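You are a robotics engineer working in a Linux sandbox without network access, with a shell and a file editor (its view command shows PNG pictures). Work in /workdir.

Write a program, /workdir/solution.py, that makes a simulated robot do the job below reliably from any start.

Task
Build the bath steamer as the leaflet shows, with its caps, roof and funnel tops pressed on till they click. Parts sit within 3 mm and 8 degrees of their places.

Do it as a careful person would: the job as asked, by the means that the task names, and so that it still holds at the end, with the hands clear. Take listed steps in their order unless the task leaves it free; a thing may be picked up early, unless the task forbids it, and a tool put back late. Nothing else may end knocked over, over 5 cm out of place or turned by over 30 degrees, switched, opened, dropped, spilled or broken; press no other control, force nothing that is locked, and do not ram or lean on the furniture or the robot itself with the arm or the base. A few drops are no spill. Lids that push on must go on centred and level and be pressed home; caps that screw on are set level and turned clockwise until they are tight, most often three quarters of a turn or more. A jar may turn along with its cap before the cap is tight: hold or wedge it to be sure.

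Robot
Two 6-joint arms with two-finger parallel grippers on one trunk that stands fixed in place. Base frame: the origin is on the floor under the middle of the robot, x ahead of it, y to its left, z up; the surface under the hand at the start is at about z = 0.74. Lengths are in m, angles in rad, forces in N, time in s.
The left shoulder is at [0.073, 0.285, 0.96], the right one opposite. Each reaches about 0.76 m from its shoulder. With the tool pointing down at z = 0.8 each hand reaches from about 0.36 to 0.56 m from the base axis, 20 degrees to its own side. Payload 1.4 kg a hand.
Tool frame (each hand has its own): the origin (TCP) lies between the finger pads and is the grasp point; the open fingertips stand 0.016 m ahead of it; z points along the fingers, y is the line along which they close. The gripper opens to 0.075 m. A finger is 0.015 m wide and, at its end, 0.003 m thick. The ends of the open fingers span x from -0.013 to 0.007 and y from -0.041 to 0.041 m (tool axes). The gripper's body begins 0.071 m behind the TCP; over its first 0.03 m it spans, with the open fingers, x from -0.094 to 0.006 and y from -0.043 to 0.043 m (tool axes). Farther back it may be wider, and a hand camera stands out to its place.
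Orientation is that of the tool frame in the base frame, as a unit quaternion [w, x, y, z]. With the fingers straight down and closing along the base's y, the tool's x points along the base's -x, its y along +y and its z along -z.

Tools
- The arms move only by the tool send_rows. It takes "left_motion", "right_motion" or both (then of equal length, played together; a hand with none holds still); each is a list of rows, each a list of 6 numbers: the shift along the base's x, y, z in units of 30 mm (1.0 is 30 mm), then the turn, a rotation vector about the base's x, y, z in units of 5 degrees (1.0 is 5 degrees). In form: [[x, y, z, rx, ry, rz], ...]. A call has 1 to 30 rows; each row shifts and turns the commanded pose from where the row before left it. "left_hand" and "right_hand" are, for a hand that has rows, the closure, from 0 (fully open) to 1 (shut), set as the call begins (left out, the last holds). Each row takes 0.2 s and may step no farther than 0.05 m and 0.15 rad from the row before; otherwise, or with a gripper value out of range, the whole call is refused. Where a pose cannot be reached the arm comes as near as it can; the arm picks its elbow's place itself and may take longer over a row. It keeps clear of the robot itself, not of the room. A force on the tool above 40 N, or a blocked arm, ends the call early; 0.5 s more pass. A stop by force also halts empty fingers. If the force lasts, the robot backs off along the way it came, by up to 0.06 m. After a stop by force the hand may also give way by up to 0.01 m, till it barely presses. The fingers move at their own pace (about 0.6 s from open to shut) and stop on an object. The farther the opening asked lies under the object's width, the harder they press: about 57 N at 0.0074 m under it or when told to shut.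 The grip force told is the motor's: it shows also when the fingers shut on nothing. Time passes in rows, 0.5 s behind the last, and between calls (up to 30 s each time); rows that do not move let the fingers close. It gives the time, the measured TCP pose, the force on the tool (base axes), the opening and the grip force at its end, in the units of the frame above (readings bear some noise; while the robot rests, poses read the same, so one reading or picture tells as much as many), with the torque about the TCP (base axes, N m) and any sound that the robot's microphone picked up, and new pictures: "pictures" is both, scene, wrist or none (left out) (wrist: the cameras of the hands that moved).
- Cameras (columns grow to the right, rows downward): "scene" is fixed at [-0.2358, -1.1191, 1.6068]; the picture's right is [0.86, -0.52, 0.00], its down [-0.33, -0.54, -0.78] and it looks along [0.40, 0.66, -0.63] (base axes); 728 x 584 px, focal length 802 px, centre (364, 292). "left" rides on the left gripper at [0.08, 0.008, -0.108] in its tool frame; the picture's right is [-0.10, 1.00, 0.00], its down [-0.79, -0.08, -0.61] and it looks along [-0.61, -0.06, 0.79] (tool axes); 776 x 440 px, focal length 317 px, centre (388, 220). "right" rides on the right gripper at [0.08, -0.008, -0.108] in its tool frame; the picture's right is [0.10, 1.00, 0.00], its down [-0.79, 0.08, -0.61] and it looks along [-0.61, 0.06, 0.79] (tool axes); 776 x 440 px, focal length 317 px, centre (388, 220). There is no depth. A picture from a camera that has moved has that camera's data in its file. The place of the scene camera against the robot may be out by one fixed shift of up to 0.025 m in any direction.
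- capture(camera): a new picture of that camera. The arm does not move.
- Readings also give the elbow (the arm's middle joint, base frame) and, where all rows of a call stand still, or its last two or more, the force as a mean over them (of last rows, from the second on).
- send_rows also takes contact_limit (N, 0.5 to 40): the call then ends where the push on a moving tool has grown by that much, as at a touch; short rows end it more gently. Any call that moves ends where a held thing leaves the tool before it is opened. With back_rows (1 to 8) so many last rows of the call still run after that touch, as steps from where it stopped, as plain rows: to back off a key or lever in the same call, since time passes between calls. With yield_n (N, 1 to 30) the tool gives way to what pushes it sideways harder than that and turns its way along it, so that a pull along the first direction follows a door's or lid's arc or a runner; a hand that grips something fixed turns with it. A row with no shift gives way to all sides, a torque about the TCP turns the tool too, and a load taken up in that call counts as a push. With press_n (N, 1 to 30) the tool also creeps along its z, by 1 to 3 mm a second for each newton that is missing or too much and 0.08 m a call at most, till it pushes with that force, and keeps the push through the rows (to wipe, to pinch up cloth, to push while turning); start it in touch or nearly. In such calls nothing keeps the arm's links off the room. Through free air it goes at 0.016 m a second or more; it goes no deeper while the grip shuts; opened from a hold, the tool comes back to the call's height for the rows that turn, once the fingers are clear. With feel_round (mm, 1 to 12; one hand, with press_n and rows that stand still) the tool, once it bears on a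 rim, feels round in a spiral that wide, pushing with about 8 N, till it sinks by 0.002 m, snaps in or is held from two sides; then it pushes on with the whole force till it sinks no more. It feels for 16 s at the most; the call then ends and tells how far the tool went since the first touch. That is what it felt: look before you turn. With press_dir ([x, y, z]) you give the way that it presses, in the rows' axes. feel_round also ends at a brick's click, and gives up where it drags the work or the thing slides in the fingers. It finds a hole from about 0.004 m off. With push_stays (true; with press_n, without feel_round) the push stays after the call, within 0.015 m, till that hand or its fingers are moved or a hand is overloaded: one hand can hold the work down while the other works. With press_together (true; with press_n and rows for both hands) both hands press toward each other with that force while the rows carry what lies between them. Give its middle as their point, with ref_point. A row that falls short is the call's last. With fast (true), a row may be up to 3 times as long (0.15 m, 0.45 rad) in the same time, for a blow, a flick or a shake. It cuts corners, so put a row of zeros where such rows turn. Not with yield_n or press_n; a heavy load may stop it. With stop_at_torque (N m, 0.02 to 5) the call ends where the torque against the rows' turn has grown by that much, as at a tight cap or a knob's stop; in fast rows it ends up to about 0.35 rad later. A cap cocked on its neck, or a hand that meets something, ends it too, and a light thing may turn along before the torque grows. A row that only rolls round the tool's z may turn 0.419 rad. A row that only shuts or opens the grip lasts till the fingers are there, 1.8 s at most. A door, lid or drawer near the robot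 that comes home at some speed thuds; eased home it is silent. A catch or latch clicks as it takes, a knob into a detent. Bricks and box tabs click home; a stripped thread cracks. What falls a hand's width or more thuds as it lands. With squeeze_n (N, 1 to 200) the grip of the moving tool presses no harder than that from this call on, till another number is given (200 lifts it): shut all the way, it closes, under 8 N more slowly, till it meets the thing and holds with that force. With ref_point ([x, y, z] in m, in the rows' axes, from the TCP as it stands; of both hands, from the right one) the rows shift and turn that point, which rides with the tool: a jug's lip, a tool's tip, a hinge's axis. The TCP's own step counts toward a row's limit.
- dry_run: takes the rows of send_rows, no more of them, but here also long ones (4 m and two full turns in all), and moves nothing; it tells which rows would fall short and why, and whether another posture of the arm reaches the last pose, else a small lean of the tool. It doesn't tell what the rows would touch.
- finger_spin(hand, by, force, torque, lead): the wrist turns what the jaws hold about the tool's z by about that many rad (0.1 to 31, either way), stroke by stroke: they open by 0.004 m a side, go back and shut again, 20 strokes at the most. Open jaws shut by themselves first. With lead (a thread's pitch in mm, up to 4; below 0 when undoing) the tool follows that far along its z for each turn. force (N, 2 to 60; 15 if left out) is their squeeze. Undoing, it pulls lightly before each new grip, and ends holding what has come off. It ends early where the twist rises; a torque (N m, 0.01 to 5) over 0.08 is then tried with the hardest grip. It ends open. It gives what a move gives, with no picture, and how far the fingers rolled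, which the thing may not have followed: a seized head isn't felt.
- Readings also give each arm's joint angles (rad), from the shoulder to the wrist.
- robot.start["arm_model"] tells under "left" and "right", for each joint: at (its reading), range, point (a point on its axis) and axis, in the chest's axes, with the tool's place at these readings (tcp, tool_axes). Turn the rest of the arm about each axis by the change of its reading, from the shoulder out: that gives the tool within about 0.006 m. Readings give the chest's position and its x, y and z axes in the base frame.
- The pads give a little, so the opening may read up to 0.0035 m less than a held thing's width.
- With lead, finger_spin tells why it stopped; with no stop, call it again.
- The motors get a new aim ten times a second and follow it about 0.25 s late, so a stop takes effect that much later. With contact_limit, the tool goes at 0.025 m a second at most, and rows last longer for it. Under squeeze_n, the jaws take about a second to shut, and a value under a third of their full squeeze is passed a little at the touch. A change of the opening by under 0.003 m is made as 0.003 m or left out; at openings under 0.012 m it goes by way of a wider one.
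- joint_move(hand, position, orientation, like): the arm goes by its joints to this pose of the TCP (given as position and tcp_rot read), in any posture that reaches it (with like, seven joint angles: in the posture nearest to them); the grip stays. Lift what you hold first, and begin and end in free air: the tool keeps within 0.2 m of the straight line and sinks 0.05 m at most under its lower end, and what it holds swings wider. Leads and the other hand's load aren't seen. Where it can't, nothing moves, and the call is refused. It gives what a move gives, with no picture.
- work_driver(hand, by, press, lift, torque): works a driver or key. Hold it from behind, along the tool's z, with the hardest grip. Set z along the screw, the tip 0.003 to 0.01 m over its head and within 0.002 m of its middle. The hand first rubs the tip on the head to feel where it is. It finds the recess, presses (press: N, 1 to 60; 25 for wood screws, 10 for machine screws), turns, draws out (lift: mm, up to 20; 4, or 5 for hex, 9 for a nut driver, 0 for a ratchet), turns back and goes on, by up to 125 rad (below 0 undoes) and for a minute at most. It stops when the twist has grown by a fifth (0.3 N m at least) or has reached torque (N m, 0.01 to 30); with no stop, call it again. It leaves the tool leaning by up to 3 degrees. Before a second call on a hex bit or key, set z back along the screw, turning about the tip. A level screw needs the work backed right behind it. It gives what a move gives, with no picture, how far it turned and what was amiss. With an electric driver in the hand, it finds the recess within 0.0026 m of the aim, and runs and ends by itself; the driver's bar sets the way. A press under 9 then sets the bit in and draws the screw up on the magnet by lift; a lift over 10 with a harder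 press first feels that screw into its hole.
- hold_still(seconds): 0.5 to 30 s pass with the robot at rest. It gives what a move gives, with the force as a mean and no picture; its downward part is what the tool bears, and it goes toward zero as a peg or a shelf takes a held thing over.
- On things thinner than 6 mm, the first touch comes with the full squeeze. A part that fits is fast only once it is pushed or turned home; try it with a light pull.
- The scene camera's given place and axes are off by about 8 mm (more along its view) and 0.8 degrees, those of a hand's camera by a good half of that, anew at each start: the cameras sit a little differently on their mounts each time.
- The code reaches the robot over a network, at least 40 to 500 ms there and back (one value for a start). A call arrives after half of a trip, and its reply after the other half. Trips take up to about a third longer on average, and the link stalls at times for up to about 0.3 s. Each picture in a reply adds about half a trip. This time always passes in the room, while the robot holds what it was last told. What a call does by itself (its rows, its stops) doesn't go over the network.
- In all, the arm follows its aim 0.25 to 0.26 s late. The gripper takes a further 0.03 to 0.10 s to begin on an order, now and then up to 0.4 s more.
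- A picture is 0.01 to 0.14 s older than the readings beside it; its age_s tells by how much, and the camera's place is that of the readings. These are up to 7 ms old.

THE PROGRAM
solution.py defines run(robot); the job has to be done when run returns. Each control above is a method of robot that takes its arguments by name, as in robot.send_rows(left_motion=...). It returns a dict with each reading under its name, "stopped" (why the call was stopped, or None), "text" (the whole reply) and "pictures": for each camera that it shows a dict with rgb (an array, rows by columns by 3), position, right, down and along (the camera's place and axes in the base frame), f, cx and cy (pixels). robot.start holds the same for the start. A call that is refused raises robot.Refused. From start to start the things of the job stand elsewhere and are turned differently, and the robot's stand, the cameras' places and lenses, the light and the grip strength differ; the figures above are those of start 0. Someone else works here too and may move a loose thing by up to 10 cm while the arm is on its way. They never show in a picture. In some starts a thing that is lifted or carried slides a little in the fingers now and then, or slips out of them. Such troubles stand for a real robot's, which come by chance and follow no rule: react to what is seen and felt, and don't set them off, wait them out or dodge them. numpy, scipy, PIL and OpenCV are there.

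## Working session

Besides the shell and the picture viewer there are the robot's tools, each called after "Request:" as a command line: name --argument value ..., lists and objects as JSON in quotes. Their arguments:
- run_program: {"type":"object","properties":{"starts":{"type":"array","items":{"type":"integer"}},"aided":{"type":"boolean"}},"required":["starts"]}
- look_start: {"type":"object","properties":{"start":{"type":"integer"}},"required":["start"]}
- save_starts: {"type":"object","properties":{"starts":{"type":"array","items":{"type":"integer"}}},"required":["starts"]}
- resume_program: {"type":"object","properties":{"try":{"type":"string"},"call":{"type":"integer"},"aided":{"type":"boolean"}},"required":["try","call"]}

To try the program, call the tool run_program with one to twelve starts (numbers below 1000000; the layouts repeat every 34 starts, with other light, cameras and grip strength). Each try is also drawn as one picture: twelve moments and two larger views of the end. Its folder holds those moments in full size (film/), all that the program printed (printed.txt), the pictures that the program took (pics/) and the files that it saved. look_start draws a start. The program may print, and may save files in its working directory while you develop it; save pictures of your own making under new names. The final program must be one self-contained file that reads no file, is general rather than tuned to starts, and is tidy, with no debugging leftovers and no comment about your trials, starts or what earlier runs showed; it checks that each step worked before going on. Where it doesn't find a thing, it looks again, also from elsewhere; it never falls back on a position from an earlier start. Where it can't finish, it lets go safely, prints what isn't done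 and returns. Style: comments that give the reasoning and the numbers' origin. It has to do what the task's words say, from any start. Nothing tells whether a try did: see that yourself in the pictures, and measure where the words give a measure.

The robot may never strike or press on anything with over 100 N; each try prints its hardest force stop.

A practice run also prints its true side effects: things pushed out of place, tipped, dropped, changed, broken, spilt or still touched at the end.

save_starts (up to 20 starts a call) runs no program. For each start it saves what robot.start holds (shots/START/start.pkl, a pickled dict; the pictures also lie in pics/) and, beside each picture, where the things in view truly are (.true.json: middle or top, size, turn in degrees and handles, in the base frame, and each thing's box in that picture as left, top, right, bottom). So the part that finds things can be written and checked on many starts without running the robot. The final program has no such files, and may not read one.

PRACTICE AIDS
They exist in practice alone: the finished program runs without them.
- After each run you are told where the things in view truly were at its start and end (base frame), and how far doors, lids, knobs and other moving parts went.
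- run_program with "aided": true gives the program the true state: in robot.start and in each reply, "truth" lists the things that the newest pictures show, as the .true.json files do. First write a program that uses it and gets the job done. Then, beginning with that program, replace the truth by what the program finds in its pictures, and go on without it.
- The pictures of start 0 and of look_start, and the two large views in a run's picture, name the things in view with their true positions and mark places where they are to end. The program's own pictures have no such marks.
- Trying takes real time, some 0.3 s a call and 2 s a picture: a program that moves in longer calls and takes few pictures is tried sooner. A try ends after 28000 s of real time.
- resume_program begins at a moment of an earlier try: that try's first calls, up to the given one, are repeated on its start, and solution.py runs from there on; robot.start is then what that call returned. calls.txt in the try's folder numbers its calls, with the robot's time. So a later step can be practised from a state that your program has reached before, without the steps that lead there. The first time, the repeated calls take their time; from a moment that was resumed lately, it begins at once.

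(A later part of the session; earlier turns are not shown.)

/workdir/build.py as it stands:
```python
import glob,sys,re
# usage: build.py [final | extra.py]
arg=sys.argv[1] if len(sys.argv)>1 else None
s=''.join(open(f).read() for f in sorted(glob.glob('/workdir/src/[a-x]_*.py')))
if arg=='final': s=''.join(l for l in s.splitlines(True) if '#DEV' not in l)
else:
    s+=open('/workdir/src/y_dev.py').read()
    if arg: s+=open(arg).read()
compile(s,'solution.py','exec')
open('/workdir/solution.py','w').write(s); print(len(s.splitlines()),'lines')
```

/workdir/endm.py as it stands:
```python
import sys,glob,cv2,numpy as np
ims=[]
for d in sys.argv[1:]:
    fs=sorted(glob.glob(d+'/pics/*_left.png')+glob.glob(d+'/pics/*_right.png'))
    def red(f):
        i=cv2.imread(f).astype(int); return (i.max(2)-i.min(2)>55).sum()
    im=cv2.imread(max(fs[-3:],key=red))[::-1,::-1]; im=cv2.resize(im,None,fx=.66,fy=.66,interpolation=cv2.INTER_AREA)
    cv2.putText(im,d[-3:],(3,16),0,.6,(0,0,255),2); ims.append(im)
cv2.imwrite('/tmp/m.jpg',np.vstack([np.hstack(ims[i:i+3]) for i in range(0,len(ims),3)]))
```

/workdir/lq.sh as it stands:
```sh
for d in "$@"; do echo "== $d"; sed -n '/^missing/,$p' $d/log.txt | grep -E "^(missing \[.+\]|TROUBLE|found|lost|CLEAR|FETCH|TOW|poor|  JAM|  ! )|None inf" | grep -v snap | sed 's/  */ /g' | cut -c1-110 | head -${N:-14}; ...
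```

```bash
cd /workdir && for f in runs/046_*/log.txt; do echo -n "$(basename $(dirname $f)) "; awk '/home\?/{printf "%.1f ",$NF} END{print ""}' $f; grep "inspect wheel" $f; done; ./lq.sh runs/046_*; for s in 359 393; do sed -n '/^wheel left/,/^cap left/p' runs/046_start$s/log.txt; done; grep -c TURNED runs/046_*/log.txt; grep -c snap runs/046_*/log.txt
```

```text
046_start334 1.0 1.3 0.8 0.5 0.2 0.1 0.1 1.1 0.1 0.2 0.7 0.4 0.5 0.2 
inspect wheel [ 0.7 -0.6 -0.2 -0.  -0.4  0.3] 0
046_start335 2.5 0.8 0.8 0.9 0.8 0.7 1.0 0.8 1.1 2.2 0.6 0.7 0.5 0.8 
inspect wheel [ 0.8  0.6 -0.3 -0.  -0.1  0.1] 0
046_start336 0.5 0.6 0.8 0.6 0.8 0.8 1.0 0.9 0.9 0.9 0.9 0.4 0.5 0.7 
inspect wheel [ 1.1 -0.1 -0.3 -0.  -0.2  0.3] 0
046_start337 1.5 1.2 1.8 0.7 0.6 0.5 0.5 0.8 0.6 0.4 0.8 1.0 0.4 1.2 
inspect wheel [-0.1  0.6 -0.2  0.  -0.2  0.2] 0
046_start338 0.6 0.8 1.5 0.6 0.7 0.6 0.6 0.8 0.4 0.3 1.0 0.2 0.6 0.9 
inspect wheel [ 0.3 -0.6 -0.3 -0.   0.  -0.1] 0
046_start339 2.3 0.8 0.4 0.6 0.7 0.7 0.9 0.3 0.5 0.9 0.9 0.6 0.4 1.6 
inspect wheel [ 0.1 -0.2 -0.5 -0.  -0.1 -0.8] 0
046_start340 0.7 2.1 1.0 0.4 0.6 0.2 0.5 0.7 0.6 0.8 0.6 0.2 1.1 0.9 
inspect wheel [-0.8  0.3  0.6 -0.  -0.2 -0.2] 0
046_start341 0.6 1.9 1.2 0.8 0.7 0.6 0.5 0.5 0.7 0.6 0.4 1.3 0.8 0.7 
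inspect wheel [-0.1  0.6 -0.3 -0.  -0.2  0.4] 0
046_start342 1.1 1.6 0.8 0.2 0.9 0.7 0.9 0.5 1.0 1.4 0.5 0.6 0.7 0.8 1.0 
inspect wheel [ 0.7  0.1  0.   0.  -0.3  0.1] 0
046_start343 1.3 1.7 2.1 0.2 0.7 0.8 0.9 1.0 0.6 1.1 0.9 0.2 0.7 0.0 
inspect wheel [ 0.2 -0.  -0.7  0.  -0.3  0.2] 0
046_start359 1.0 0.9 0.9 0.7 0.9 0.8 0.8 0.9 0.5 0.6 0.8 0.6 0.2 0.5 
inspect wheel [ 1.2 -0.4  0.3  0.  -0.4  0. ] 0
046_start393 1.0 1.3 0.8 0.7 0.7 0.7 0.9 0.7 0.9 0.3 0.8 2.4 0.2 0.2 
inspect wheel [ 1.1 -0.5  0.1 -0.  -0.3  0.4] 0
== runs/046_start334
lost red ring
TROUBLE 154 the red ring isn't where it was
found red ring 0.79 [ 263.4 -535.3 740. ] 1.00
== runs/046_start335
lost saloon
TROUBLE 128 the saloon isn't where it was
found saloon 0.94 [654.3 24.4 740. ] 1.00
== runs/046_start336
== runs/046_start337
== runs/046_start338
lost cap
TROUBLE 75 the cap isn't where it was
found cap 0.93 [629.7 -60.4 740. ] 1.00
TROUBLE 114 the saloon slipped out of the fingers
found saloon 0.87 [691.9 179.6 740. ] 1.00
== runs/046_start339
 JAM 457
== runs/046_start340
== runs/046_start341
== runs/046_start342
== runs/046_start343
== runs/046_start359
saloon None inf False call 98 
CLEAR None inf
FETCH saloon 5.52
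== runs/046_start393
wheel None inf False call 20 
CLEAR None inf
FETCH wheel 3.15
saloon None inf False call 120 
CLEAR None inf
FETCH saloon 5.67
wheel left 5.45 True call 20 [58, 18]
  at [ 0.  -0.2  0.   0.2  0.1 -0.1] [-4.8  2.   1.3]
  width 43.90 44.20 [ 1.2 -0.2  1.9]
  hold 0.71 [-1.7 -0.3  3.4  5.6 -3.9  3.2] 
  look 30 lifebuoy:0.52
  hold 0.73 [-0.4 -0.   0.6  1.1 -0.2  0.6] 
  resettle [ 0.8 -0.4  2.3] [-0.5  0.1  0.6]
  h 16.70 [ 0.1 -0.2  0.7] [-0.4  0.5  0.4]
  h 14.20 [-0.4 -0.   0.3] [-2.1  1.1 -0.1]
  h 11.70 [0.  0.5 1.2] [-1.   1.2  1. ]
  h 8.70 [-0.2  0.9  0.4] [-3.1  2.2  0.3]
  h -3.00 [-0.   0.5  2.3] [-4.4  1.8  3.7]
  hold 0.62 [-0.2 -0.   0.3 -0.3 -0.2 -0.3] 
  home? [ 0.3 -0.8 -0.4  0.  -0.   0.2] 0.99
  sits [ 1.5 -0.7 -0.6  7.7  0.1  0. ] 0
deck votes 139.50
  look 50 lifebuoy:0.41
inspect wheel [ 1.2 -0.4  0.3  0.  -0.4  0. ] 0
cap left 1.72 True call 50 [22, 22]
wheel left 3.08 True call 45 [38, 24]
  at [ 0.3 -0.1  1.  -0.3  0.1  0. ] [ 1.8 -0.9  0.5]
  width 43.10 44.20 [-3.2  0.9  0.3]
  hold 0.85 [-0.8  0.   0.7 -0.2  1.9 -0. ] 
  hold 0.77 [ 0.1  0.  -0.1  0.2  0.3  0.1] 
  h 16.70 [-0.7  0.4  0.3] [ 0.6 -0.9  0.7]
  h 14.20 [ 0.1 -0.4  0.8] [ 0.3 -0.2  0.3]
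  h 11.70 [-0.3  0.4  0. ] [-1.6  1.1  0.4]
  h 8.70 [-0.1  0.1  0.4] [0.1 0.5 0.4]
  h -3.00 [0.4 0.4 2. ] [-1.1  0.   4.9]
  hold 0.65 [-0.   0.   0.1 -0.1 -0.1 -0. ] 
  home? [-0.1 -0.9 -0.6  0.   0.   0.1] 0.99
  sits [ 1.1 -0.6 -0.5 -7.   0.1 -0. ] 0
deck votes 146.24
inspect wheel [ 1.1 -0.5  0.1 -0.  -0.3  0.4] 0
cap left 2.02 True call 70 [22, 22]
runs/046_start334/log.txt:3
runs/046_start335/log.txt:3
runs/046_start336/log.txt:3
runs/046_start337/log.txt:3
runs/046_start338/log.txt:3
runs/046_start339/log.txt:10
runs/046_start340/log.txt:4
runs/046_start341/log.txt:3
runs/046_start342/log.txt:3
runs/046_start343/log.txt:4
runs/046_start359/log.txt:3
runs/046_start393/log.txt:3
runs/046_start334/log.txt:5
runs/046_start335/log.txt:5
runs/046_start336/log.txt:5
runs/046_start337/log.txt:5
runs/046_start338/log.txt:5
runs/046_start339/log.txt:5
runs/046_start340/log.txt:5
runs/046_start341/log.txt:5
runs/046_start342/log.txt:5
runs/046_start343/log.txt:5
runs/046_start359/log.txt:5
runs/046_start393/log.txt:5
```

```bash
cd /workdir; grep -E "^(inspect|TURNED|mast|lifebuoy|sailor|captain)" runs/046_start342/log.txt; echo; grep -nE "^(inspect|TURNED|mast|lifebuoy|sailor|captain|seen|missing|[a-z ]+ (left|right) )" runs/046_start339/log.txt
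```

```text
TURNED 312.00
TURNED 196.00
TURNED 104.00
inspect wheel [ 0.7  0.1  0.   0.  -0.3  0.1] 0
mast right 1.02 True call 439 [8, 8]
inspect mast [-0.3  0.4 -0.3  0.1  0.1  0.9] 0
lifebuoy right 2.56 True call 465 [7, 8]
inspect lifebuoy [ 1.  -0.6  0.9  0.8 -0.9  0. ] 0
sailor right 1.62 True call 491 [-16, -16]
inspect mast [-0.1 -0.  -0.6 -0.   0.1  7.6] 0
inspect sailor [ 0.4  0.2  0.1 -0.  -0.   0. ] 0
mast left 0.95 True call 518 [15, 15]
inspect mast [ 0.7 -0.4  0.1 -0.1 -0.1  0.6] 0
inspect sailor [ 0.1  0.3  0.2  0.2  0.2 -0. ] 0
captain right 1.63 True call 545 [0, 0]
inspect mast [ 1.2  0.1 -0.3 -0.1  0.1  0. ] 0
inspect captain [ 0.2  1.1 -0.1 -0.2 -0.1 -0. ] 0
inspect sailor [ 0.4  0.7 -0.2 -0.3  0.3 -0. ] 0

17:TURNED 280.00
18:TURNED 184.00
19:TURNED 80.00
27:TURNED 256.00
28:TURNED 168.00
35:seen 0.65 [(mast, 0)]
41:TURNED 260.00
42:TURNED 168.00
43:TURNED 336.00
44:TURNED 244.00
50:seen 0.55 []
60:seen 0.50 []
61:missing []
62:wheel left 3.61 True call 20 [13, 54]
82:inspect wheel [ 0.1 -0.2 -0.5 -0.  -0.1 -0.8] 0
83:cap left 5.66 False call 45 [34, 34]
90:cap right 2.31 True call 62 [28, 28]
112:cap right 7.12 True call 100 [40, 40]
134:saloon left 4.51 False call 134 [22, 22]
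141:saloon right 2.05 True call 152 [28, 28]
159:deck right 1.69 True call 177 [0, 0]
177:red ring right 1.41 True call 205 [15, 15]
192:blue ring right 1.28 True call 232 [15, 15]
206:white ring right 1.46 True call 257 [15, 15]
221:white ring right 3.92 True call 284 [41, 40]
235:blue ring right 1.75 True call 307 [22, 22]
253:red ring right 1.31 True call 335 [15, 15]
267:funnel top right 1.03 True call 358 [22, 22]
286:funnel top right 0.84 True call 385 [15, 15]
309:wheelhouse right 0.60 True call 417 [0, 0]
324:roof right 5.16 True call 440 [50, 50]
354:mast right 3.44 False call 482 [28, 28]
355:TURNED 356.00
361:mast right 0.79 True call 501 [15, 15]
374:inspect mast [-0.1  0.6  0.1 -0.   0.1 -0.6] 0
375:lifebuoy right 3.73 True call 528 [-7, -8]
392:inspect lifebuoy [ 0.2  1.   0.8 -0.  -1.4 -0. ] 0
393:sailor right 3.50 True call 556 [8, 8]
408:inspect mast [ 0.5  0.7  0.1  0.   0.1 -0.5] 0
409:inspect sailor [ 0.4 -0.6  0.  -0.5  0.4 -0. ] 0
410:captain right 3.02 True call 586 [34, 34]
430:inspect mast [ 0.6  0.6  0.1  0.1  0.  -0.2] 0
431:inspect captain [ 0.1 -0.6  0.1 -0.1  0.4 -0. ] 0
432:inspect sailor [ 0.2 -0.8 -0.4 -0.6  0.8 -0. ] 0
```

```bash
cd /workdir && python3 build.py final && awk 'length>120' solution.py | wc -l && grep -nE "DEV|log\(|pickle|open\(|imwrite" solution.py; diff final_v2.py solution.py; cp solution.py final_v3.py; md5sum solution.py
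```

```text
2138 lines
0
317:# Colours as log(R/G), log(B/G) and log brightness, each less the table's, which
343:    red, green, blue = np.moveaxis(np.log(rgb + 10), -1, 0)
1661c1661,1663
<             prior = belief((1.5 * slack, 0.5, 0.7 * slack), (0.5, 0.7 * slack ** 2, 0.5), look.tool[:3, :3])
---
>             # The wheel is held by the very tips and can cock between them, which its long axle shows to 0.5 degrees.
>             cock = 1.5 * slack if self.held.kind == "wheel" else 0.5
>             prior = belief((1.5 * slack, 0.5, 0.7 * slack), (cock, 0.7 * slack ** 2, cock), look.tool[:3, :3])
1710c1712
< STANDING = ("mast", "lifebuoy", "sailor", "captain")     # nothing holds these in their seats
---
> UNGUIDED = ("wheel", "mast", "lifebuoy", "sailor", "captain")     # no click or long pin vouches for their seats
1881c1883,1884
<         # Closing centres the part between the fingers and leaves the rest of the miss.
---
>         # Closing centres the part between the fingers and leaves the rest of the miss. A grip
>         # doesn't mind how the wheel's paddles stand, but a fit does, so the part's own turn is kept.
1883c1886
<         return pose(miss) @ inv(plan.grip.frame)
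---
>         return pose(miss) @ inv(part @ plan.grip.frame) @ thing.frame
1975a1979,1989
>     def looks_home(self, seat):
>         """A part also goes all the way down if it has shoved the steamer aside, so a picture has to show it in
>         its seat. The nearest such miss is an axle end beside its slot: 3 mm of axle and 8 mm of post."""
>         world, arm = self.world, self.arm
>         arm.rise(0, pictures="wrist")
>         if self.look().best_share(world.steamer()) < ABSENT or world.hull.frame is None:
>             raise Trouble("the hull isn't where it was")
>         due = seat_pose(world, seat)
>         miss = gap(alike(seat.kind, arm.tool @ arm.hold, due), due)
>         return norm(miss[:2]) + abs(miss[5]) * POST_Y * MM < 6.5 * MM
> 
1991,1995c2005
<             if home and not seat.click:        # no click has told that the steamer is still there
<                 arm.rise(0, pictures="wrist")
<                 if self.look().best_share(world.steamer()) < ABSENT or world.hull.frame is None:
<                     raise Trouble("the hull isn't where it was")
<             if home:
---
>             if home and (seat.click or self.looks_home(seat)):
2001c2011
<         """Look from near at the parts that just stand in their seats round a place. One that is off
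---
>         """Look from near at the parts that just rest in their seats round a place. One that is off
2005c2015
<                  if thing.kind in STANDING and norm(thing.frame[:3, 3] - place) < 0.06]
---
>                  if thing.kind in UNGUIDED and norm(thing.frame[:3, 3] - place) < 0.06]
2083c2093
<         return self.inspect(thing.frame[:3, 3]) if thing.kind in STANDING and thing.frame is not None else None
---
>         return self.inspect(thing.frame[:3, 3]) if thing.kind in UNGUIDED and thing.frame is not None else None
e0617d92b4523c4ac822a7d58559c15e  solution.py
```

Request:
run_program --starts '[420,421,422,423,424,425,426,427,428,429,430,431]'

```text
start 420: the program ran to its end; ended at 1056 s after 531 calls; force stops 0; side effects: none; picture: runs/047_start420/film.png
truly, at the start (base frame, m): steamer hull middle [0.404, -0.191, 0.806], turned -90.0 degrees; paddle wheel middle [0.326, 0.128, 0.766], turned -143.0 degrees; saloon middle [0.369, 0.277, 0.755], turned -2.0 degrees; upper deck middle [0.499, 0.082, 0.753], turned -90.0 degrees; wheelhouse middle [0.526, -0.194, 0.757], turned 141.0 degrees; lifebuoy middle [0.499, -0.095, 0.745], turned -108.0 degrees; red funnel ring middle [0.519, -0.485, 0.748], turned 35.0 degrees; blue funnel ring middle [0.267, -0.601, 0.748], turned 66.0 degrees; white funnel ring middle [0.35, -0.422, 0.748], turned 99.0 degrees; white funnel ring middle [0.291, -0.26, 0.748], turned -74.0 degrees; blue funnel ring middle [0.308, -0.489, 0.748], turned -124.0 degrees; red funnel ring middle [0.418, -0.489, 0.748], turned -161.0 degrees; toy captain middle [0.198, -0.104, 0.763], turned -64.0 degrees; toy sailor middle [0.491, -0.413, 0.763], turned 166.0 degrees; mast middle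 [0.561, -0.259, 0.788], turned -116.0 degrees; bearing cap middle [0.226, 0.042, 0.746], turned -101.0 degrees
truly, at the end (base frame, m): steamer hull middle [0.402, -0.191, 0.806], turned -92.0 degrees; saloon middle [0.403, -0.164, 0.791], turned -92.0 degrees; wheelhouse middle [0.4, -0.229, 0.832], turned -50.0 degrees; blue funnel ring middle [0.402, -0.188, 0.823], turned -102.0 degrees; white funnel ring middle [0.402, -0.188, 0.839], turned -14.0 degrees; white funnel ring middle [0.403, -0.139, 0.839], turned 127.0 degrees; blue funnel ring middle [0.403, -0.138, 0.855], turned 134.0 degrees; red funnel ring middle [0.404, -0.138, 0.823], turned -78.0 degrees; toy captain middle [0.377, -0.283, 0.799], turned 60.0 degrees; toy sailor middle [0.422, -0.283, 0.799], turned 119.0 degrees; mast middle [0.399, -0.314, 0.824], turned -92.0 degrees; wheelhouse roof middle [0.4, -0.229, 0.851], turned -121.0 degrees; funnel top middle [0.403, -0.138, 0.872], turned -115.0 degrees; funnel top middle [0.402, -0.188, 0.872], turned -60.0 degrees

start 421: the program ran to its end; ended at 1111 s after 524 calls; force stops 0; side effects: none; picture: runs/047_start421/film.png
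truly, at the start (base frame, m): steamer hull middle [0.412, -0.158, 0.806], turned -92.0 degrees; paddle wheel middle [0.435, 0.245, 0.766], turned 78.0 degrees; saloon middle [0.555, 0.068, 0.755], turned 86.0 degrees; upper deck middle [0.345, 0.116, 0.753], turned -159.0 degrees; wheelhouse middle [0.479, 0.072, 0.757], turned -135.0 degrees; lifebuoy middle [0.271, -0.07, 0.745], turned -38.0 degrees; red funnel ring middle [0.424, -0.526, 0.748], turned 50.0 degrees; blue funnel ring middle [0.557, -0.202, 0.748], turned 27.0 degrees; white funnel ring middle [0.294, -0.583, 0.748], turned 80.0 degrees; white funnel ring middle [0.506, -0.363, 0.748], turned 113.0 degrees; blue funnel ring middle [0.274, -0.133, 0.748], turned 31.0 degrees; red funnel ring middle [0.259, -0.433, 0.748], turned 67.0 degrees; toy captain middle [0.332, -0.438, 0.763], turned -127.0 degrees; toy sailor middle [0.231, -0.232, 0.763], turned -107.0 degrees; mast middle [0.588, -0.334, 0.788], turned 57.0 degrees; bearing cap middle [0.479, 0.143, 0.746], turned -63.0 degrees
truly, at the end (base frame, m): steamer hull middle [0.414, -0.157, 0.806], turned -91.0 degrees; paddle wheel middle [0.418, -0.007, 0.78], turned 89.0 degrees; saloon middle [0.416, -0.129, 0.791], turned 89.0 degrees; upper deck middle [0.415, -0.132, 0.819], turned -91.0 degrees; wheelhouse middle [0.414, -0.195, 0.832], turned -87.0 degrees; lifebuoy middle [0.416, -0.065, 0.82], turned 18.0 degrees; red funnel ring middle [0.415, -0.154, 0.855], turned -166.0 degrees; blue funnel ring middle [0.415, -0.104, 0.855], turned 116.0 degrees; white funnel ring middle [0.415, -0.154, 0.839], turned 108.0 degrees; white funnel ring middle [0.416, -0.104, 0.839], turned 93.0 degrees; blue funnel ring middle [0.415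, -0.155, 0.823], turned 130.0 degrees; red funnel ring middle [0.416, -0.104, 0.823], turned 176.0 degrees; toy captain middle [0.39, -0.249, 0.799], turned -39.0 degrees; toy sailor middle [0.435, -0.249, 0.799], turned -175.0 degrees; mast middle [0.412, -0.28, 0.824], turned -91.0 degrees; bearing cap middle [0.38, -0.005, 0.792], turned 51.0 degrees
Setback: the blue ring isn't where it was.

start 422: the program ran to its end; ended at 1145 s after 501 calls; force stops 0; side effects: none; picture: runs/047_start422/film.png
truly, at the start (base frame, m): steamer hull middle [0.405, -0.052, 0.806], turned -94.0 degrees; paddle wheel middle [0.371, 0.379, 0.766], turned -33.0 degrees; saloon middle [0.527, 0.191, 0.755], turned 101.0 degrees; upper deck middle [0.323, 0.233, 0.753], turned -150.0 degrees; wheelhouse middle [0.25, -0.21, 0.757], turned -65.0 degrees; lifebuoy middle [0.277, 0.003, 0.745], turned -99.0 degrees; red funnel ring middle [0.464, -0.268, 0.748], turned -9.0 degrees; blue funnel ring middle [0.277, -0.13, 0.748], turned 136.0 degrees; white funnel ring middle [0.465, -0.389, 0.748], turned 42.0 degrees; white funnel ring middle [0.517, -0.364, 0.748], turned -90.0 degrees; blue funnel ring middle [0.537, -0.083, 0.748], turned -140.0 degrees; red funnel ring middle [0.271, -0.508, 0.748], turned -17.0 degrees; toy captain middle [0.512, -0.225, 0.763], turned -128.0 degrees; toy sailor middle [0.256, -0.376, 0.763], turned -84.0 degrees; mast middle [0.322, -0.365, 0.788], turned 84.0 degrees; bearing cap middle [0.44, 0.285, 0.746], turned 90.0 degrees
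truly, at the end (base frame, m): steamer hull middle [0.406, -0.052, 0.806], turned -94.0 degrees; paddle wheel middle [0.417, 0.099, 0.78], turned -94.0 degrees; saloon middle [0.407, -0.023, 0.791], turned 86.0 degrees; upper deck middle [0.408, -0.027, 0.819], turned -95.0 degrees; wheelhouse middle [0.402, -0.09, 0.832], turned 106.0 degrees; lifebuoy middle [0.415, 0.04, 0.82], turned 93.0 degrees; red funnel ring middle [0.406, -0.048, 0.855], turned 118.0 degrees; blue funnel ring middle [0.407, -0.048, 0.823], turned -133.0 degrees; white funnel ring middle [0.41, 0.002, 0.839], turned 179.0 degrees; white funnel ring middle [0.406, -0.049, 0.839], turned -103.0 degrees; blue funnel ring middle [0.409, 0.001, 0.855], turned -164.0 degrees; red funnel ring middle [0.41, 0.001, 0.823], turned 139.0 degrees; toy captain middle [0.376, -0.141, 0.799], turned 115.0 degrees; toy sailor middle [0.422, -0.145, 0.799], turned 35.0 degrees; mast middle [0.396, -0.174, 0.824], turned -92.0 degrees; bearing cap middle [0.379, 0.102, 0.792], turned -175.0 degrees

start 423: the program ran to its end; ended at 1118 s after 550 calls; force stops 0; side effects: none; picture: runs/047_start423/film.png
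truly, at the start (base frame, m): steamer hull middle [0.468, -0.147, 0.806], turned -94.0 degrees; paddle wheel middle [0.5, 0.096, 0.766], turned -93.0 degrees; saloon middle [0.469, 0.247, 0.755], turned 161.0 degrees; upper deck middle [0.267, 0.239, 0.753], turned -87.0 degrees; wheelhouse middle [0.317, -0.04, 0.757], turned 129.0 degrees; lifebuoy middle [0.312, -0.117, 0.745], turned -92.0 degrees; red funnel ring middle [0.331, -0.514, 0.748], turned 51.0 degrees; blue funnel ring middle [0.338, -0.437, 0.748], turned 120.0 degrees; white funnel ring middle [0.333, -0.22, 0.748], turned 87.0 degrees; white funnel ring middle [0.592, -0.449, 0.748], turned 162.0 degrees; blue funnel ring middle [0.584, -0.185, 0.748], turned -99.0 degrees; red funnel ring middle [0.273, -0.197, 0.748], turned -44.0 degrees; toy captain middle [0.464, -0.432, 0.763], turned 81.0 degrees; toy sailor middle [0.466, -0.497, 0.763], turned 65.0 degrees; mast middle [0.377, -0.378, 0.788], turned -145.0 degrees; bearing cap middle [0.305, 0.104, 0.746], turned -11.0 degrees
truly, at the end (base frame, m): steamer hull middle [0.469, -0.147, 0.806], turned -95.0 degrees; paddle wheel middle [0.481, 0.004, 0.78], turned -95.0 degrees; saloon middle [0.471, -0.118, 0.791], turned -95.0 degrees; upper deck middle [0.471, -0.122, 0.819], turned -93.0 degrees; wheelhouse middle [0.468, -0.185, 0.832], turned -111.0 degrees; lifebuoy middle [0.475, -0.055, 0.82], turned -49.0 degrees; white funnel ring middle [0.469, -0.144, 0.839], turned -110.0 degrees; blue funnel ring middle [0.473, -0.094, 0.855], turned -67.0 degrees; toy captain middle [0.438, -0.236, 0.799], turned 152.0 degrees; toy sailor middle [0.484, -0.241, 0.799], turned 53.0 degrees; mast middle [0.459, -0.27, 0.824], turned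 -95.0 degrees; bearing cap middle [0.519, 0.001, 0.792], turned 105.0 degrees; wheelhouse roof middle [0.468, -0.185, 0.851], turned -140.0 degrees; funnel top middle [0.473, -0.094, 0.872], turned 14.0 degrees
Setback: the saloon isn't where it was.
Setback: the red ring slipped out of the fingers.

start 424: the program ran to its end; ended at 1274 s after 520 calls; force stops 0; side effects: none; picture: runs/047_start424/film.png
truly, at the start (base frame, m): steamer hull middle [0.378, -0.199, 0.806], turned -92.0 degrees; paddle wheel middle [0.63, 0.162, 0.766], turned 13.0 degrees; saloon middle [0.485, 0.192, 0.755], turned -84.0 degrees; upper deck middle [0.314, 0.19, 0.753], turned -23.0 degrees; wheelhouse middle [0.225, -0.039, 0.757], turned -68.0 degrees; lifebuoy middle [0.38, 0.072, 0.745], turned -120.0 degrees; red funnel ring middle [0.22, -0.434, 0.748], turned -74.0 degrees; blue funnel ring middle [0.312, -0.537, 0.748], turned -91.0 degrees; white funnel ring middle [0.475, -0.345, 0.748], turned 127.0 degrees; white funnel ring middle [0.566, -0.397, 0.748], turned -96.0 degrees; blue funnel ring middle [0.208, -0.358, 0.748], turned -74.0 degrees; red funnel ring middle [0.525, -0.256, 0.748], turned 152.0 degrees; toy captain middle [0.277, -0.313, 0.763], turned -88.0 degrees; toy sailor middle [0.364, -0.512, 0.763], turned -60.0 degrees; mast middle [0.435, -0.569, 0.788], turned 28.0 degrees; bearing cap middle [0.318, 0.029, 0.746], turned -37.0 degrees
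truly, at the end (base frame, m): steamer hull middle [0.38, -0.198, 0.806], turned -91.0 degrees; paddle wheel middle [0.382, -0.048, 0.78], turned -91.0 degrees; saloon middle [0.381, -0.171, 0.791], turned -91.0 degrees; upper deck middle [0.381, -0.173, 0.819], turned -91.0 degrees; wheelhouse middle [0.379, -0.236, 0.832], turned 173.0 degrees; lifebuoy middle [0.382, -0.106, 0.82], turned -33.0 degrees; blue funnel ring middle [0.379, -0.194, 0.823], turned 88.0 degrees; white funnel ring middle [0.38, -0.195, 0.839], turned -54.0 degrees; red funnel ring middle [0.381, -0.145, 0.823], turned 159.0 degrees; toy captain middle [0.354, -0.29, 0.799], turned -29.0 degrees; toy sailor middle [0.4, -0.29, 0.799], turned 76.0 degrees; mast middle [0.377, -0.321, 0.824], turned -93.0 degrees; bearing cap middle [0.421, -0.048, 0.792], turned -157.0 degrees; wheelhouse roof middle [0.379, -0.236, 0.851], turned -177.0 degrees

start 425: the program ran to its end; ended at 1055 s after 544 calls; force stops 0; side effects: none; picture: runs/047_start425/film.png
truly, at the start (base frame, m): steamer hull middle [0.402, -0.071, 0.806], turned -89.0 degrees; paddle wheel middle [0.421, 0.228, 0.766], turned 38.0 degrees; saloon middle [0.57, 0.153, 0.755], turned -115.0 degrees; upper deck middle [0.244, 0.055, 0.753], turned -94.0 degrees; wheelhouse middle [0.293, -0.164, 0.757], turned -93.0 degrees; lifebuoy middle [0.44, -0.313, 0.745], turned 101.0 degrees; red funnel ring middle [0.195, -0.441, 0.748], turned 130.0 degrees; blue funnel ring middle [0.225, -0.175, 0.748], turned 94.0 degrees; white funnel ring middle [0.501, -0.072, 0.748], turned 64.0 degrees; white funnel ring middle [0.511, -0.483, 0.748], turned -116.0 degrees; blue funnel ring middle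 [0.308, -0.563, 0.748], turned -33.0 degrees; red funnel ring middle [0.368, -0.3, 0.748], turned -97.0 degrees; toy captain middle [0.225, -0.119, 0.763], turned -25.0 degrees; toy sailor middle [0.375, -0.552, 0.763], turned -17.0 degrees; mast middle [0.387, -0.417, 0.788], turned -156.0 degrees; bearing cap middle [0.299, 0.267, 0.746], turned -19.0 degrees
truly, at the end (base frame, m): steamer hull middle [0.402, -0.071, 0.806], turned -90.0 degrees; paddle wheel middle [0.401, 0.08, 0.78], turned -89.0 degrees; upper deck middle [0.402, -0.046, 0.819], turned -89.0 degrees; wheelhouse middle [0.402, -0.109, 0.832], turned -99.0 degrees; lifebuoy middle [0.402, 0.022, 0.82], turned 144.0 degrees; red funnel ring middle [0.402, -0.067, 0.855], turned -103.0 degrees; blue funnel ring middle [0.402, -0.017, 0.855], turned -34.0 degrees; white funnel ring middle [0.402, -0.017, 0.839], turned -4.0 degrees; white funnel ring middle [0.402, -0.067, 0.839], turned 52.0 degrees; blue funnel ring middle [0.402, -0.067, 0.823], turned 151.0 degrees; red funnel ring middle [0.402, -0.017, 0.823], turned 38.0 degrees; toy captain middle [0.38, -0.163, 0.799], turned 52.0 degrees; toy sailor middle [0.425, -0.162, 0.799], turned 119.0 degrees; mast middle [0.403, -0.194, 0.824], turned -90.0 degrees; wheelhouse roof middle [0.402, -0.109, 0.851], turned 125.0 degrees; funnel top middle [0.402, -0.018, 0.872], turned -51.0 degrees

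start 426: the program ran to its end; ended at 1040 s after 523 calls; force stops 0; side effects: none; picture: runs/047_start426/film.png
truly, at the start (base frame, m): steamer hull middle [0.456, -0.143, 0.806], turned -88.0 degrees; paddle wheel middle [0.341, 0.165, 0.766], turned 168.0 degrees; saloon middle [0.481, 0.14, 0.755], turned 96.0 degrees; upper deck middle [0.502, 0.323, 0.753], turned 11.0 degrees; wheelhouse middle [0.573, -0.15, 0.757], turned -174.0 degrees; lifebuoy middle [0.31, -0.024, 0.745], turned -86.0 degrees; red funnel ring middle [0.368, -0.471, 0.748], turned 164.0 degrees; blue funnel ring middle [0.618, -0.218, 0.748], turned -39.0 degrees; white funnel ring middle [0.6, -0.319, 0.748], turned -169.0 degrees; white funnel ring middle [0.599, -0.526, 0.748], turned 150.0 degrees; blue funnel ring middle [0.476, -0.377, 0.748], turned -125.0 degrees; red funnel ring middle [0.464, -0.492, 0.748], turned 122.0 degrees; toy captain middle [0.363, -0.036, 0.763], turned -119.0 degrees; toy sailor middle [0.412, -0.433, 0.763], turned -91.0 degrees; mast middle [0.259, -0.395, 0.788], turned 68.0 degrees; bearing cap middle [0.41, 0.235, 0.746], turned -87.0 degrees
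truly, at the end (base frame, m): steamer hull middle [0.456, -0.143, 0.806], turned -89.0 degrees; paddle wheel middle [0.454, 0.008, 0.78], turned 91.0 degrees; saloon middle [0.456, -0.115, 0.791], turned 91.0 degrees; upper deck middle [0.456, -0.118, 0.819], turned -89.0 degrees; wheelhouse middle [0.457, -0.181, 0.832], turned -110.0 degrees; lifebuoy middle [0.455, -0.051, 0.82], turned -69.0 degrees; red funnel ring middle [0.455, -0.09, 0.823], turned -51.0 degrees; blue funnel ring middle [0.455, -0.09, 0.855], turned -46.0 degrees; white funnel ring middle [0.455, -0.09, 0.839], turned -136.0 degrees; white funnel ring middle [0.456, -0.139, 0.839], turned 121.0 degrees; blue funnel ring middle [0.456, -0.139, 0.823], turned 27.0 degrees; red funnel ring middle [0.456, -0.139, 0.855], turned 102.0 degrees; toy captain middle [0.435, -0.235, 0.799], turned 153.0 degrees; toy sailor middle [0.481, -0.235, 0.799], turned -149.0 degrees; mast middle [0.458, -0.266, 0.824], turned -91.0 degrees; bearing cap middle [0.492, 0.009, 0.792], turned 19.0 degrees
Setback: the mast slipped out of the fingers.

start 427: the program ran to its end; ended at 1268 s after 603 calls; force stops 0; side effects: none; picture: runs/047_start427/film.png
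truly, at the start (base frame, m): steamer hull middle [0.503, -0.108, 0.806], turned -90.0 degrees; paddle wheel middle [0.725, 0.226, 0.766], turned -147.0 degrees; saloon middle [0.654, 0.038, 0.755], turned 76.0 degrees; upper deck middle [0.403, 0.271, 0.753], turned -90.0 degrees; wheelhouse middle [0.527, 0.172, 0.757], turned 101.0 degrees; lifebuoy middle [0.328, -0.132, 0.745], turned -69.0 degrees; red funnel ring middle [0.527, -0.413, 0.748], turned -115.0 degrees; white funnel ring middle [0.318, -0.28, 0.748], turned -33.0 degrees; white funnel ring middle [0.665, -0.269, 0.748], turned -86.0 degrees; blue funnel ring middle [0.37, -0.201, 0.748], turned -41.0 degrees; toy captain middle [0.398, -0.407, 0.763], turned 102.0 degrees; toy sailor middle [0.374, 0.048, 0.763], turned -138.0 degrees; mast middle [0.58, -0.406, 0.788], turned -180.0 degrees; bearing cap middle [0.583, 0.257, 0.746], turned -119.0 degrees; bearing cap middle [0.531, 0.254, 0.746], turned 11.0 degrees; wheelhouse roof middle [0.494, -0.339, 0.747], turned -76.0 degrees
truly, at the end (base frame, m): steamer hull middle [0.499, -0.107, 0.806], turned -93.0 degrees; paddle wheel middle [0.506, 0.043, 0.78], turned 87.0 degrees; saloon middle [0.501, -0.079, 0.791], turned -93.0 degrees; upper deck middle [0.501, -0.082, 0.819], turned -92.0 degrees; wheelhouse middle [0.499, -0.146, 0.832], turned 166.0 degrees; lifebuoy middle [0.502, -0.015, 0.82], turned -107.0 degrees; red funnel ring middle [0.502, -0.054, 0.823], turned -67.0 degrees; blue funnel ring middle [0.502, -0.053, 0.855], turned -25.0 degrees; white funnel ring middle [0.502, -0.053, 0.839], turned -92.0 degrees; white funnel ring middle [0.5, -0.103, 0.839], turned -102.0 degrees; blue funnel ring middle [0.5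, -0.103, 0.823], turned 56.0 degrees; red funnel ring middle [0.5, -0.103, 0.855], turned -162.0 degrees; toy captain middle [0.472, -0.197, 0.799], turned 137.0 degrees; toy sailor middle [0.519, -0.199, 0.799], turned 136.0 degrees; mast middle [0.494, -0.229, 0.824], turned -93.0 degrees; bearing cap middle [0.545, 0.042, 0.792], turned -62.0 degrees
Setback: the saloon isn't where it was.

start 428: the program ran to its end; ended at 1069 s after 541 calls; force stops 0; side effects: none; picture: runs/047_start428/film.png
truly, at the start (base frame, m): steamer hull middle [0.503, -0.158, 0.806], turned -90.0 degrees; paddle wheel middle [0.651, 0.106, 0.766], turned -1.0 degrees; saloon middle [0.646, 0.257, 0.755], turned 59.0 degrees; upper deck middle [0.382, 0.178, 0.753], turned -124.0 degrees; wheelhouse middle [0.348, -0.175, 0.757], turned 57.0 degrees; lifebuoy middle [0.396, -0.325, 0.745], turned -54.0 degrees; red funnel ring middle [0.341, -0.477, 0.748], turned 69.0 degrees; blue funnel ring middle [0.43, -0.579, 0.748], turned -156.0 degrees; white funnel ring middle [0.355, -0.589, 0.748], turned 74.0 degrees; white funnel ring middle [0.479, -0.419, 0.748], turned 37.0 degrees; blue funnel ring middle [0.376, -0.115, 0.748], turned -46.0 degrees; red funnel ring middle [0.607, -0.299, 0.748], turned -109.0 degrees; toy captain middle [0.634, -0.254, 0.763], turned -61.0 degrees; toy sailor middle [0.549, -0.388, 0.763], turned 131.0 degrees; mast middle [0.454, -0.524, 0.788], turned 34.0 degrees; bearing cap middle [0.317, -0.074, 0.746], turned -78.0 degrees
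truly, at the end (base frame, m): steamer hull middle [0.5, -0.156, 0.806], turned -93.0 degrees; paddle wheel middle [0.508, -0.005, 0.78], turned -93.0 degrees; saloon middle [0.502, -0.128, 0.791], turned -93.0 degrees; upper deck middle [0.501, -0.131, 0.819], turned -92.0 degrees; wheelhouse middle [0.499, -0.194, 0.832], turned -148.0 degrees; lifebuoy middle [0.503, -0.064, 0.82], turned 3.0 degrees; red funnel ring middle [0.502, -0.102, 0.823], turned -105.0 degrees; blue funnel ring middle [0.502, -0.103, 0.855], turned 99.0 degrees; white funnel ring middle [0.5, -0.153, 0.839], turned 150.0 degrees; blue funnel ring middle [0.5, -0.153, 0.823], turned 32.0 degrees; red funnel ring middle [0.5, -0.153, 0.855], turned -90.0 degrees; toy captain middle [0.472, -0.246, 0.799], turned -144.0 degrees; toy sailor middle [0.518, -0.249, 0.799], turned 61.0 degrees; mast middle [0.493, -0.279, 0.824], turned -92.0 degrees; bearing cap middle [0.47, -0.003, 0.792], turned -107.0 degrees; bearing cap middle [0.546, -0.007, 0.792], turned -48.0 degrees
Setback: the white ring isn't where it was.

start 429: the program ran to its end; ended at 1483 s after 659 calls; force stops 0; side effects: none; picture: runs/047_start429/film.png
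truly, at the start (base frame, m): steamer hull middle [0.476, -0.102, 0.806], turned -107.0 degrees; paddle wheel middle [0.607, 0.264, 0.766], turned 15.0 degrees; saloon middle [0.732, 0.291, 0.755], turned -101.0 degrees; upper deck middle [0.652, 0.042, 0.753], turned 98.0 degrees; wheelhouse middle [0.347, 0.401, 0.757], turned 72.0 degrees; lifebuoy middle [0.37, 0.106, 0.745], turned 160.0 degrees; red funnel ring middle [0.589, -0.319, 0.748], turned 171.0 degrees; blue funnel ring middle [0.33, -0.228, 0.748], turned 74.0 degrees; white funnel ring middle [0.403, -0.396, 0.748], turned 40.0 degrees; white funnel ring middle [0.43, -0.491, 0.748], turned -62.0 degrees; toy sailor middle [0.48, -0.303, 0.763], turned -61.0 degrees; mast middle [0.342, -0.152, 0.788], turned 101.0 degrees; bearing cap middle [0.52, 0.296, 0.746], turned -162.0 degrees; bearing cap middle [0.405, 0.179, 0.746], turned 64.0 degrees; wheelhouse roof middle [0.406, 0.25, 0.747], turned -134.0 degrees; funnel top middle [0.432, -0.321, 0.748], turned -3.0 degrees
truly, at the end (base frame, m): steamer hull middle [0.475, -0.095, 0.806], turned -111.0 degrees; paddle wheel middle [0.529, 0.046, 0.78], turned 69.0 degrees; saloon middle [0.486, -0.068, 0.791], turned 69.0 degrees; upper deck middle [0.484, -0.071, 0.819], turned -110.0 degrees; wheelhouse middle [0.462, -0.131, 0.832], turned 48.0 degrees; lifebuoy middle [0.508, -0.008, 0.82], turned -121.0 degrees; red funnel ring middle [0.494, -0.045, 0.823], turned 109.0 degrees; blue funnel ring middle [0.477, -0.092, 0.823], turned 158.0 degrees; white funnel ring middle [0.494, -0.045, 0.839], turned -177.0 degrees; white funnel ring middle [0.477, -0.092, 0.839], turned 63.0 degrees; blue funnel ring middle [0.494, -0.045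, 0.855], turned -138.0 degrees; red funnel ring middle [0.477, -0.092, 0.855], turned -87.0 degrees; toy captain middle [0.422, -0.173, 0.799], turned -116.0 degrees; toy sailor middle [0.465, -0.189, 0.799], turned -139.0 degrees; mast middle [0.432, -0.21, 0.824], turned -110.0 degrees; bearing cap middle [0.493, 0.06, 0.792], turned -95.0 degrees

start 430: the program ran to its end; ended at 1275 s after 578 calls; force stops 0; side effects: none; picture: runs/047_start430/film.png
truly, at the start (base frame, m): steamer hull middle [0.469, 0.015, 0.806], turned -82.0 degrees; paddle wheel middle [0.308, 0.244, 0.766], turned -161.0 degrees; saloon middle [0.31, -0.017, 0.755], turned -101.0 degrees; upper deck middle [0.333, 0.446, 0.753], turned 136.0 degrees; wheelhouse middle [0.334, 0.145, 0.757], turned 87.0 degrees; lifebuoy middle [0.4, -0.346, 0.745], turned -53.0 degrees; red funnel ring middle [0.273, -0.186, 0.748], turned 0.0 degrees; blue funnel ring middle [0.299, -0.139, 0.748], turned 118.0 degrees; white funnel ring middle [0.531, -0.47, 0.748], turned -136.0 degrees; white funnel ring middle [0.339, -0.462, 0.748], turned -170.0 degrees; blue funnel ring middle [0.323, -0.532, 0.748], turned -126.0 degrees; red funnel ring middle [0.599, -0.085, 0.748], turned -168.0 degrees; toy captain middle [0.522, -0.284, 0.763], turned 7.0 degrees; toy sailor middle [0.453, -0.246, 0.763], turned -54.0 degrees; mast middle [0.588, -0.277, 0.788], turned -97.0 degrees; bearing cap middle [0.421, 0.269, 0.746], turned -116.0 degrees
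truly, at the end (base frame, m): steamer hull middle [0.471, 0.015, 0.806], turned -83.0 degrees; paddle wheel middle [0.453, 0.164, 0.78], turned 97.0 degrees; saloon middle [0.468, 0.044, 0.791], turned -83.0 degrees; upper deck middle [0.468, 0.04, 0.819], turned -83.0 degrees; wheelhouse middle [0.476, -0.023, 0.832], turned 154.0 degrees; lifebuoy middle [0.46, 0.106, 0.82], turned -43.0 degrees; red funnel ring middle [0.465, 0.068, 0.823], turned 59.0 degrees; blue funnel ring middle [0.471, 0.019, 0.823], turned 129.0 degrees; white funnel ring middle [0.472, 0.019, 0.839], turned -5.0 degrees; white funnel ring middle [0.465, 0.068, 0.839], turned 179.0 degrees; blue funnel ring middle [0.465, 0.068, 0.855], turned -122.0 degrees; red funnel ring middle [0.471, 0.018, 0.855], turned -118.0 degrees; toy captain middle [0.459, -0.079, 0.799], turned -116.0 degrees; toy sailor middle [0.506, -0.073, 0.799], turned 65.0 degrees; mast middle [0.486, -0.106, 0.824], turned -81.0 degrees; bearing cap middle [0.49, 0.17, 0.792], turned -24.0 degrees
Setback: the wheel slipped out of the fingers.
Setback: the blue ring slipped out of the fingers.

start 431: the program ran to its end; ended at 1323 s after 622 calls; force stops 0; side effects: none; picture: runs/047_start431/film.png
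truly, at the start (base frame, m): steamer hull middle [0.614, -0.051, 0.806], turned -69.0 degrees; paddle wheel middle [0.555, 0.263, 0.766], turned -162.0 degrees; saloon middle [0.655, 0.225, 0.755], turned -89.0 degrees; upper deck middle [0.438, 0.297, 0.753], turned -81.0 degrees; wheelhouse middle [0.38, 0.117, 0.757], turned -122.0 degrees; lifebuoy middle [0.453, -0.332, 0.745], turned 34.0 degrees; red funnel ring middle [0.467, -0.041, 0.748], turned -165.0 degrees; blue funnel ring middle [0.484, -0.263, 0.748], turned -93.0 degrees; white funnel ring middle [0.556, -0.38, 0.748], turned 141.0 degrees; white funnel ring middle [0.371, -0.095, 0.748], turned 46.0 degrees; blue funnel ring middle [0.527, -0.558, 0.748], turned 102.0 degrees; red funnel ring middle [0.537, -0.447, 0.748], turned -131.0 degrees; toy captain middle [0.436, -0.27, 0.763], turned 48.0 degrees; toy sailor middle [0.666, -0.299, 0.763], turned -153.0 degrees; mast middle [0.765, -0.331, 0.788], turned -104.0 degrees; bearing cap middle [0.712, 0.339, 0.746], turned -56.0 degrees
truly, at the end (base frame, m): steamer hull middle [0.483, -0.081, 0.806], turned -75.0 degrees; paddle wheel middle [0.444, 0.065, 0.78], turned 105.0 degrees; saloon middle [0.476, -0.054, 0.791], turned -74.0 degrees; upper deck middle [0.477, -0.057, 0.819], turned -74.0 degrees; wheelhouse middle [0.495, -0.117, 0.832], turned -164.0 degrees; lifebuoy middle [0.459, 0.008, 0.82], turned 85.0 degrees; red funnel ring middle [0.469, -0.03, 0.823], turned 129.0 degrees; blue funnel ring middle [0.483, -0.078, 0.823], turned 1.0 degrees; white funnel ring middle [0.483, -0.078, 0.839], turned -89.0 degrees; white funnel ring middle [0.469, -0.03, 0.839], turned 122.0 degrees; blue funnel ring middle [0.469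, -0.03, 0.855], turned -122.0 degrees; red funnel ring middle [0.482, -0.078, 0.855], turned -159.0 degrees; toy captain middle [0.485, -0.176, 0.799], turned 116.0 degrees; toy sailor middle [0.53, -0.164, 0.799], turned -93.0 degrees; mast middle [0.515, -0.201, 0.824], turned -73.0 degrees; bearing cap middle [0.407, 0.055, 0.792], turned -40.0 degrees
Setback: the wheel isn't where it was.
```

```bash
cd /workdir && md5sum solution.py final_v3.py && ls runs | tail -15 && python3 endm.py runs/047_* && ls -la /tmp/m.jpg
```

```text
e0617d92b4523c4ac822a7d58559c15e  solution.py
e0617d92b4523c4ac822a7d58559c15e  final_v3.py
046_start343
046_start359
046_start393
047_start420
047_start421
047_start422
047_start423
047_start424
047_start425
047_start426
047_start427
047_start428
047_start429
047_start430
047_start431
-rw-r--r-- 1 agent agent 471327 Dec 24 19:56 /tmp/m.jpg
```

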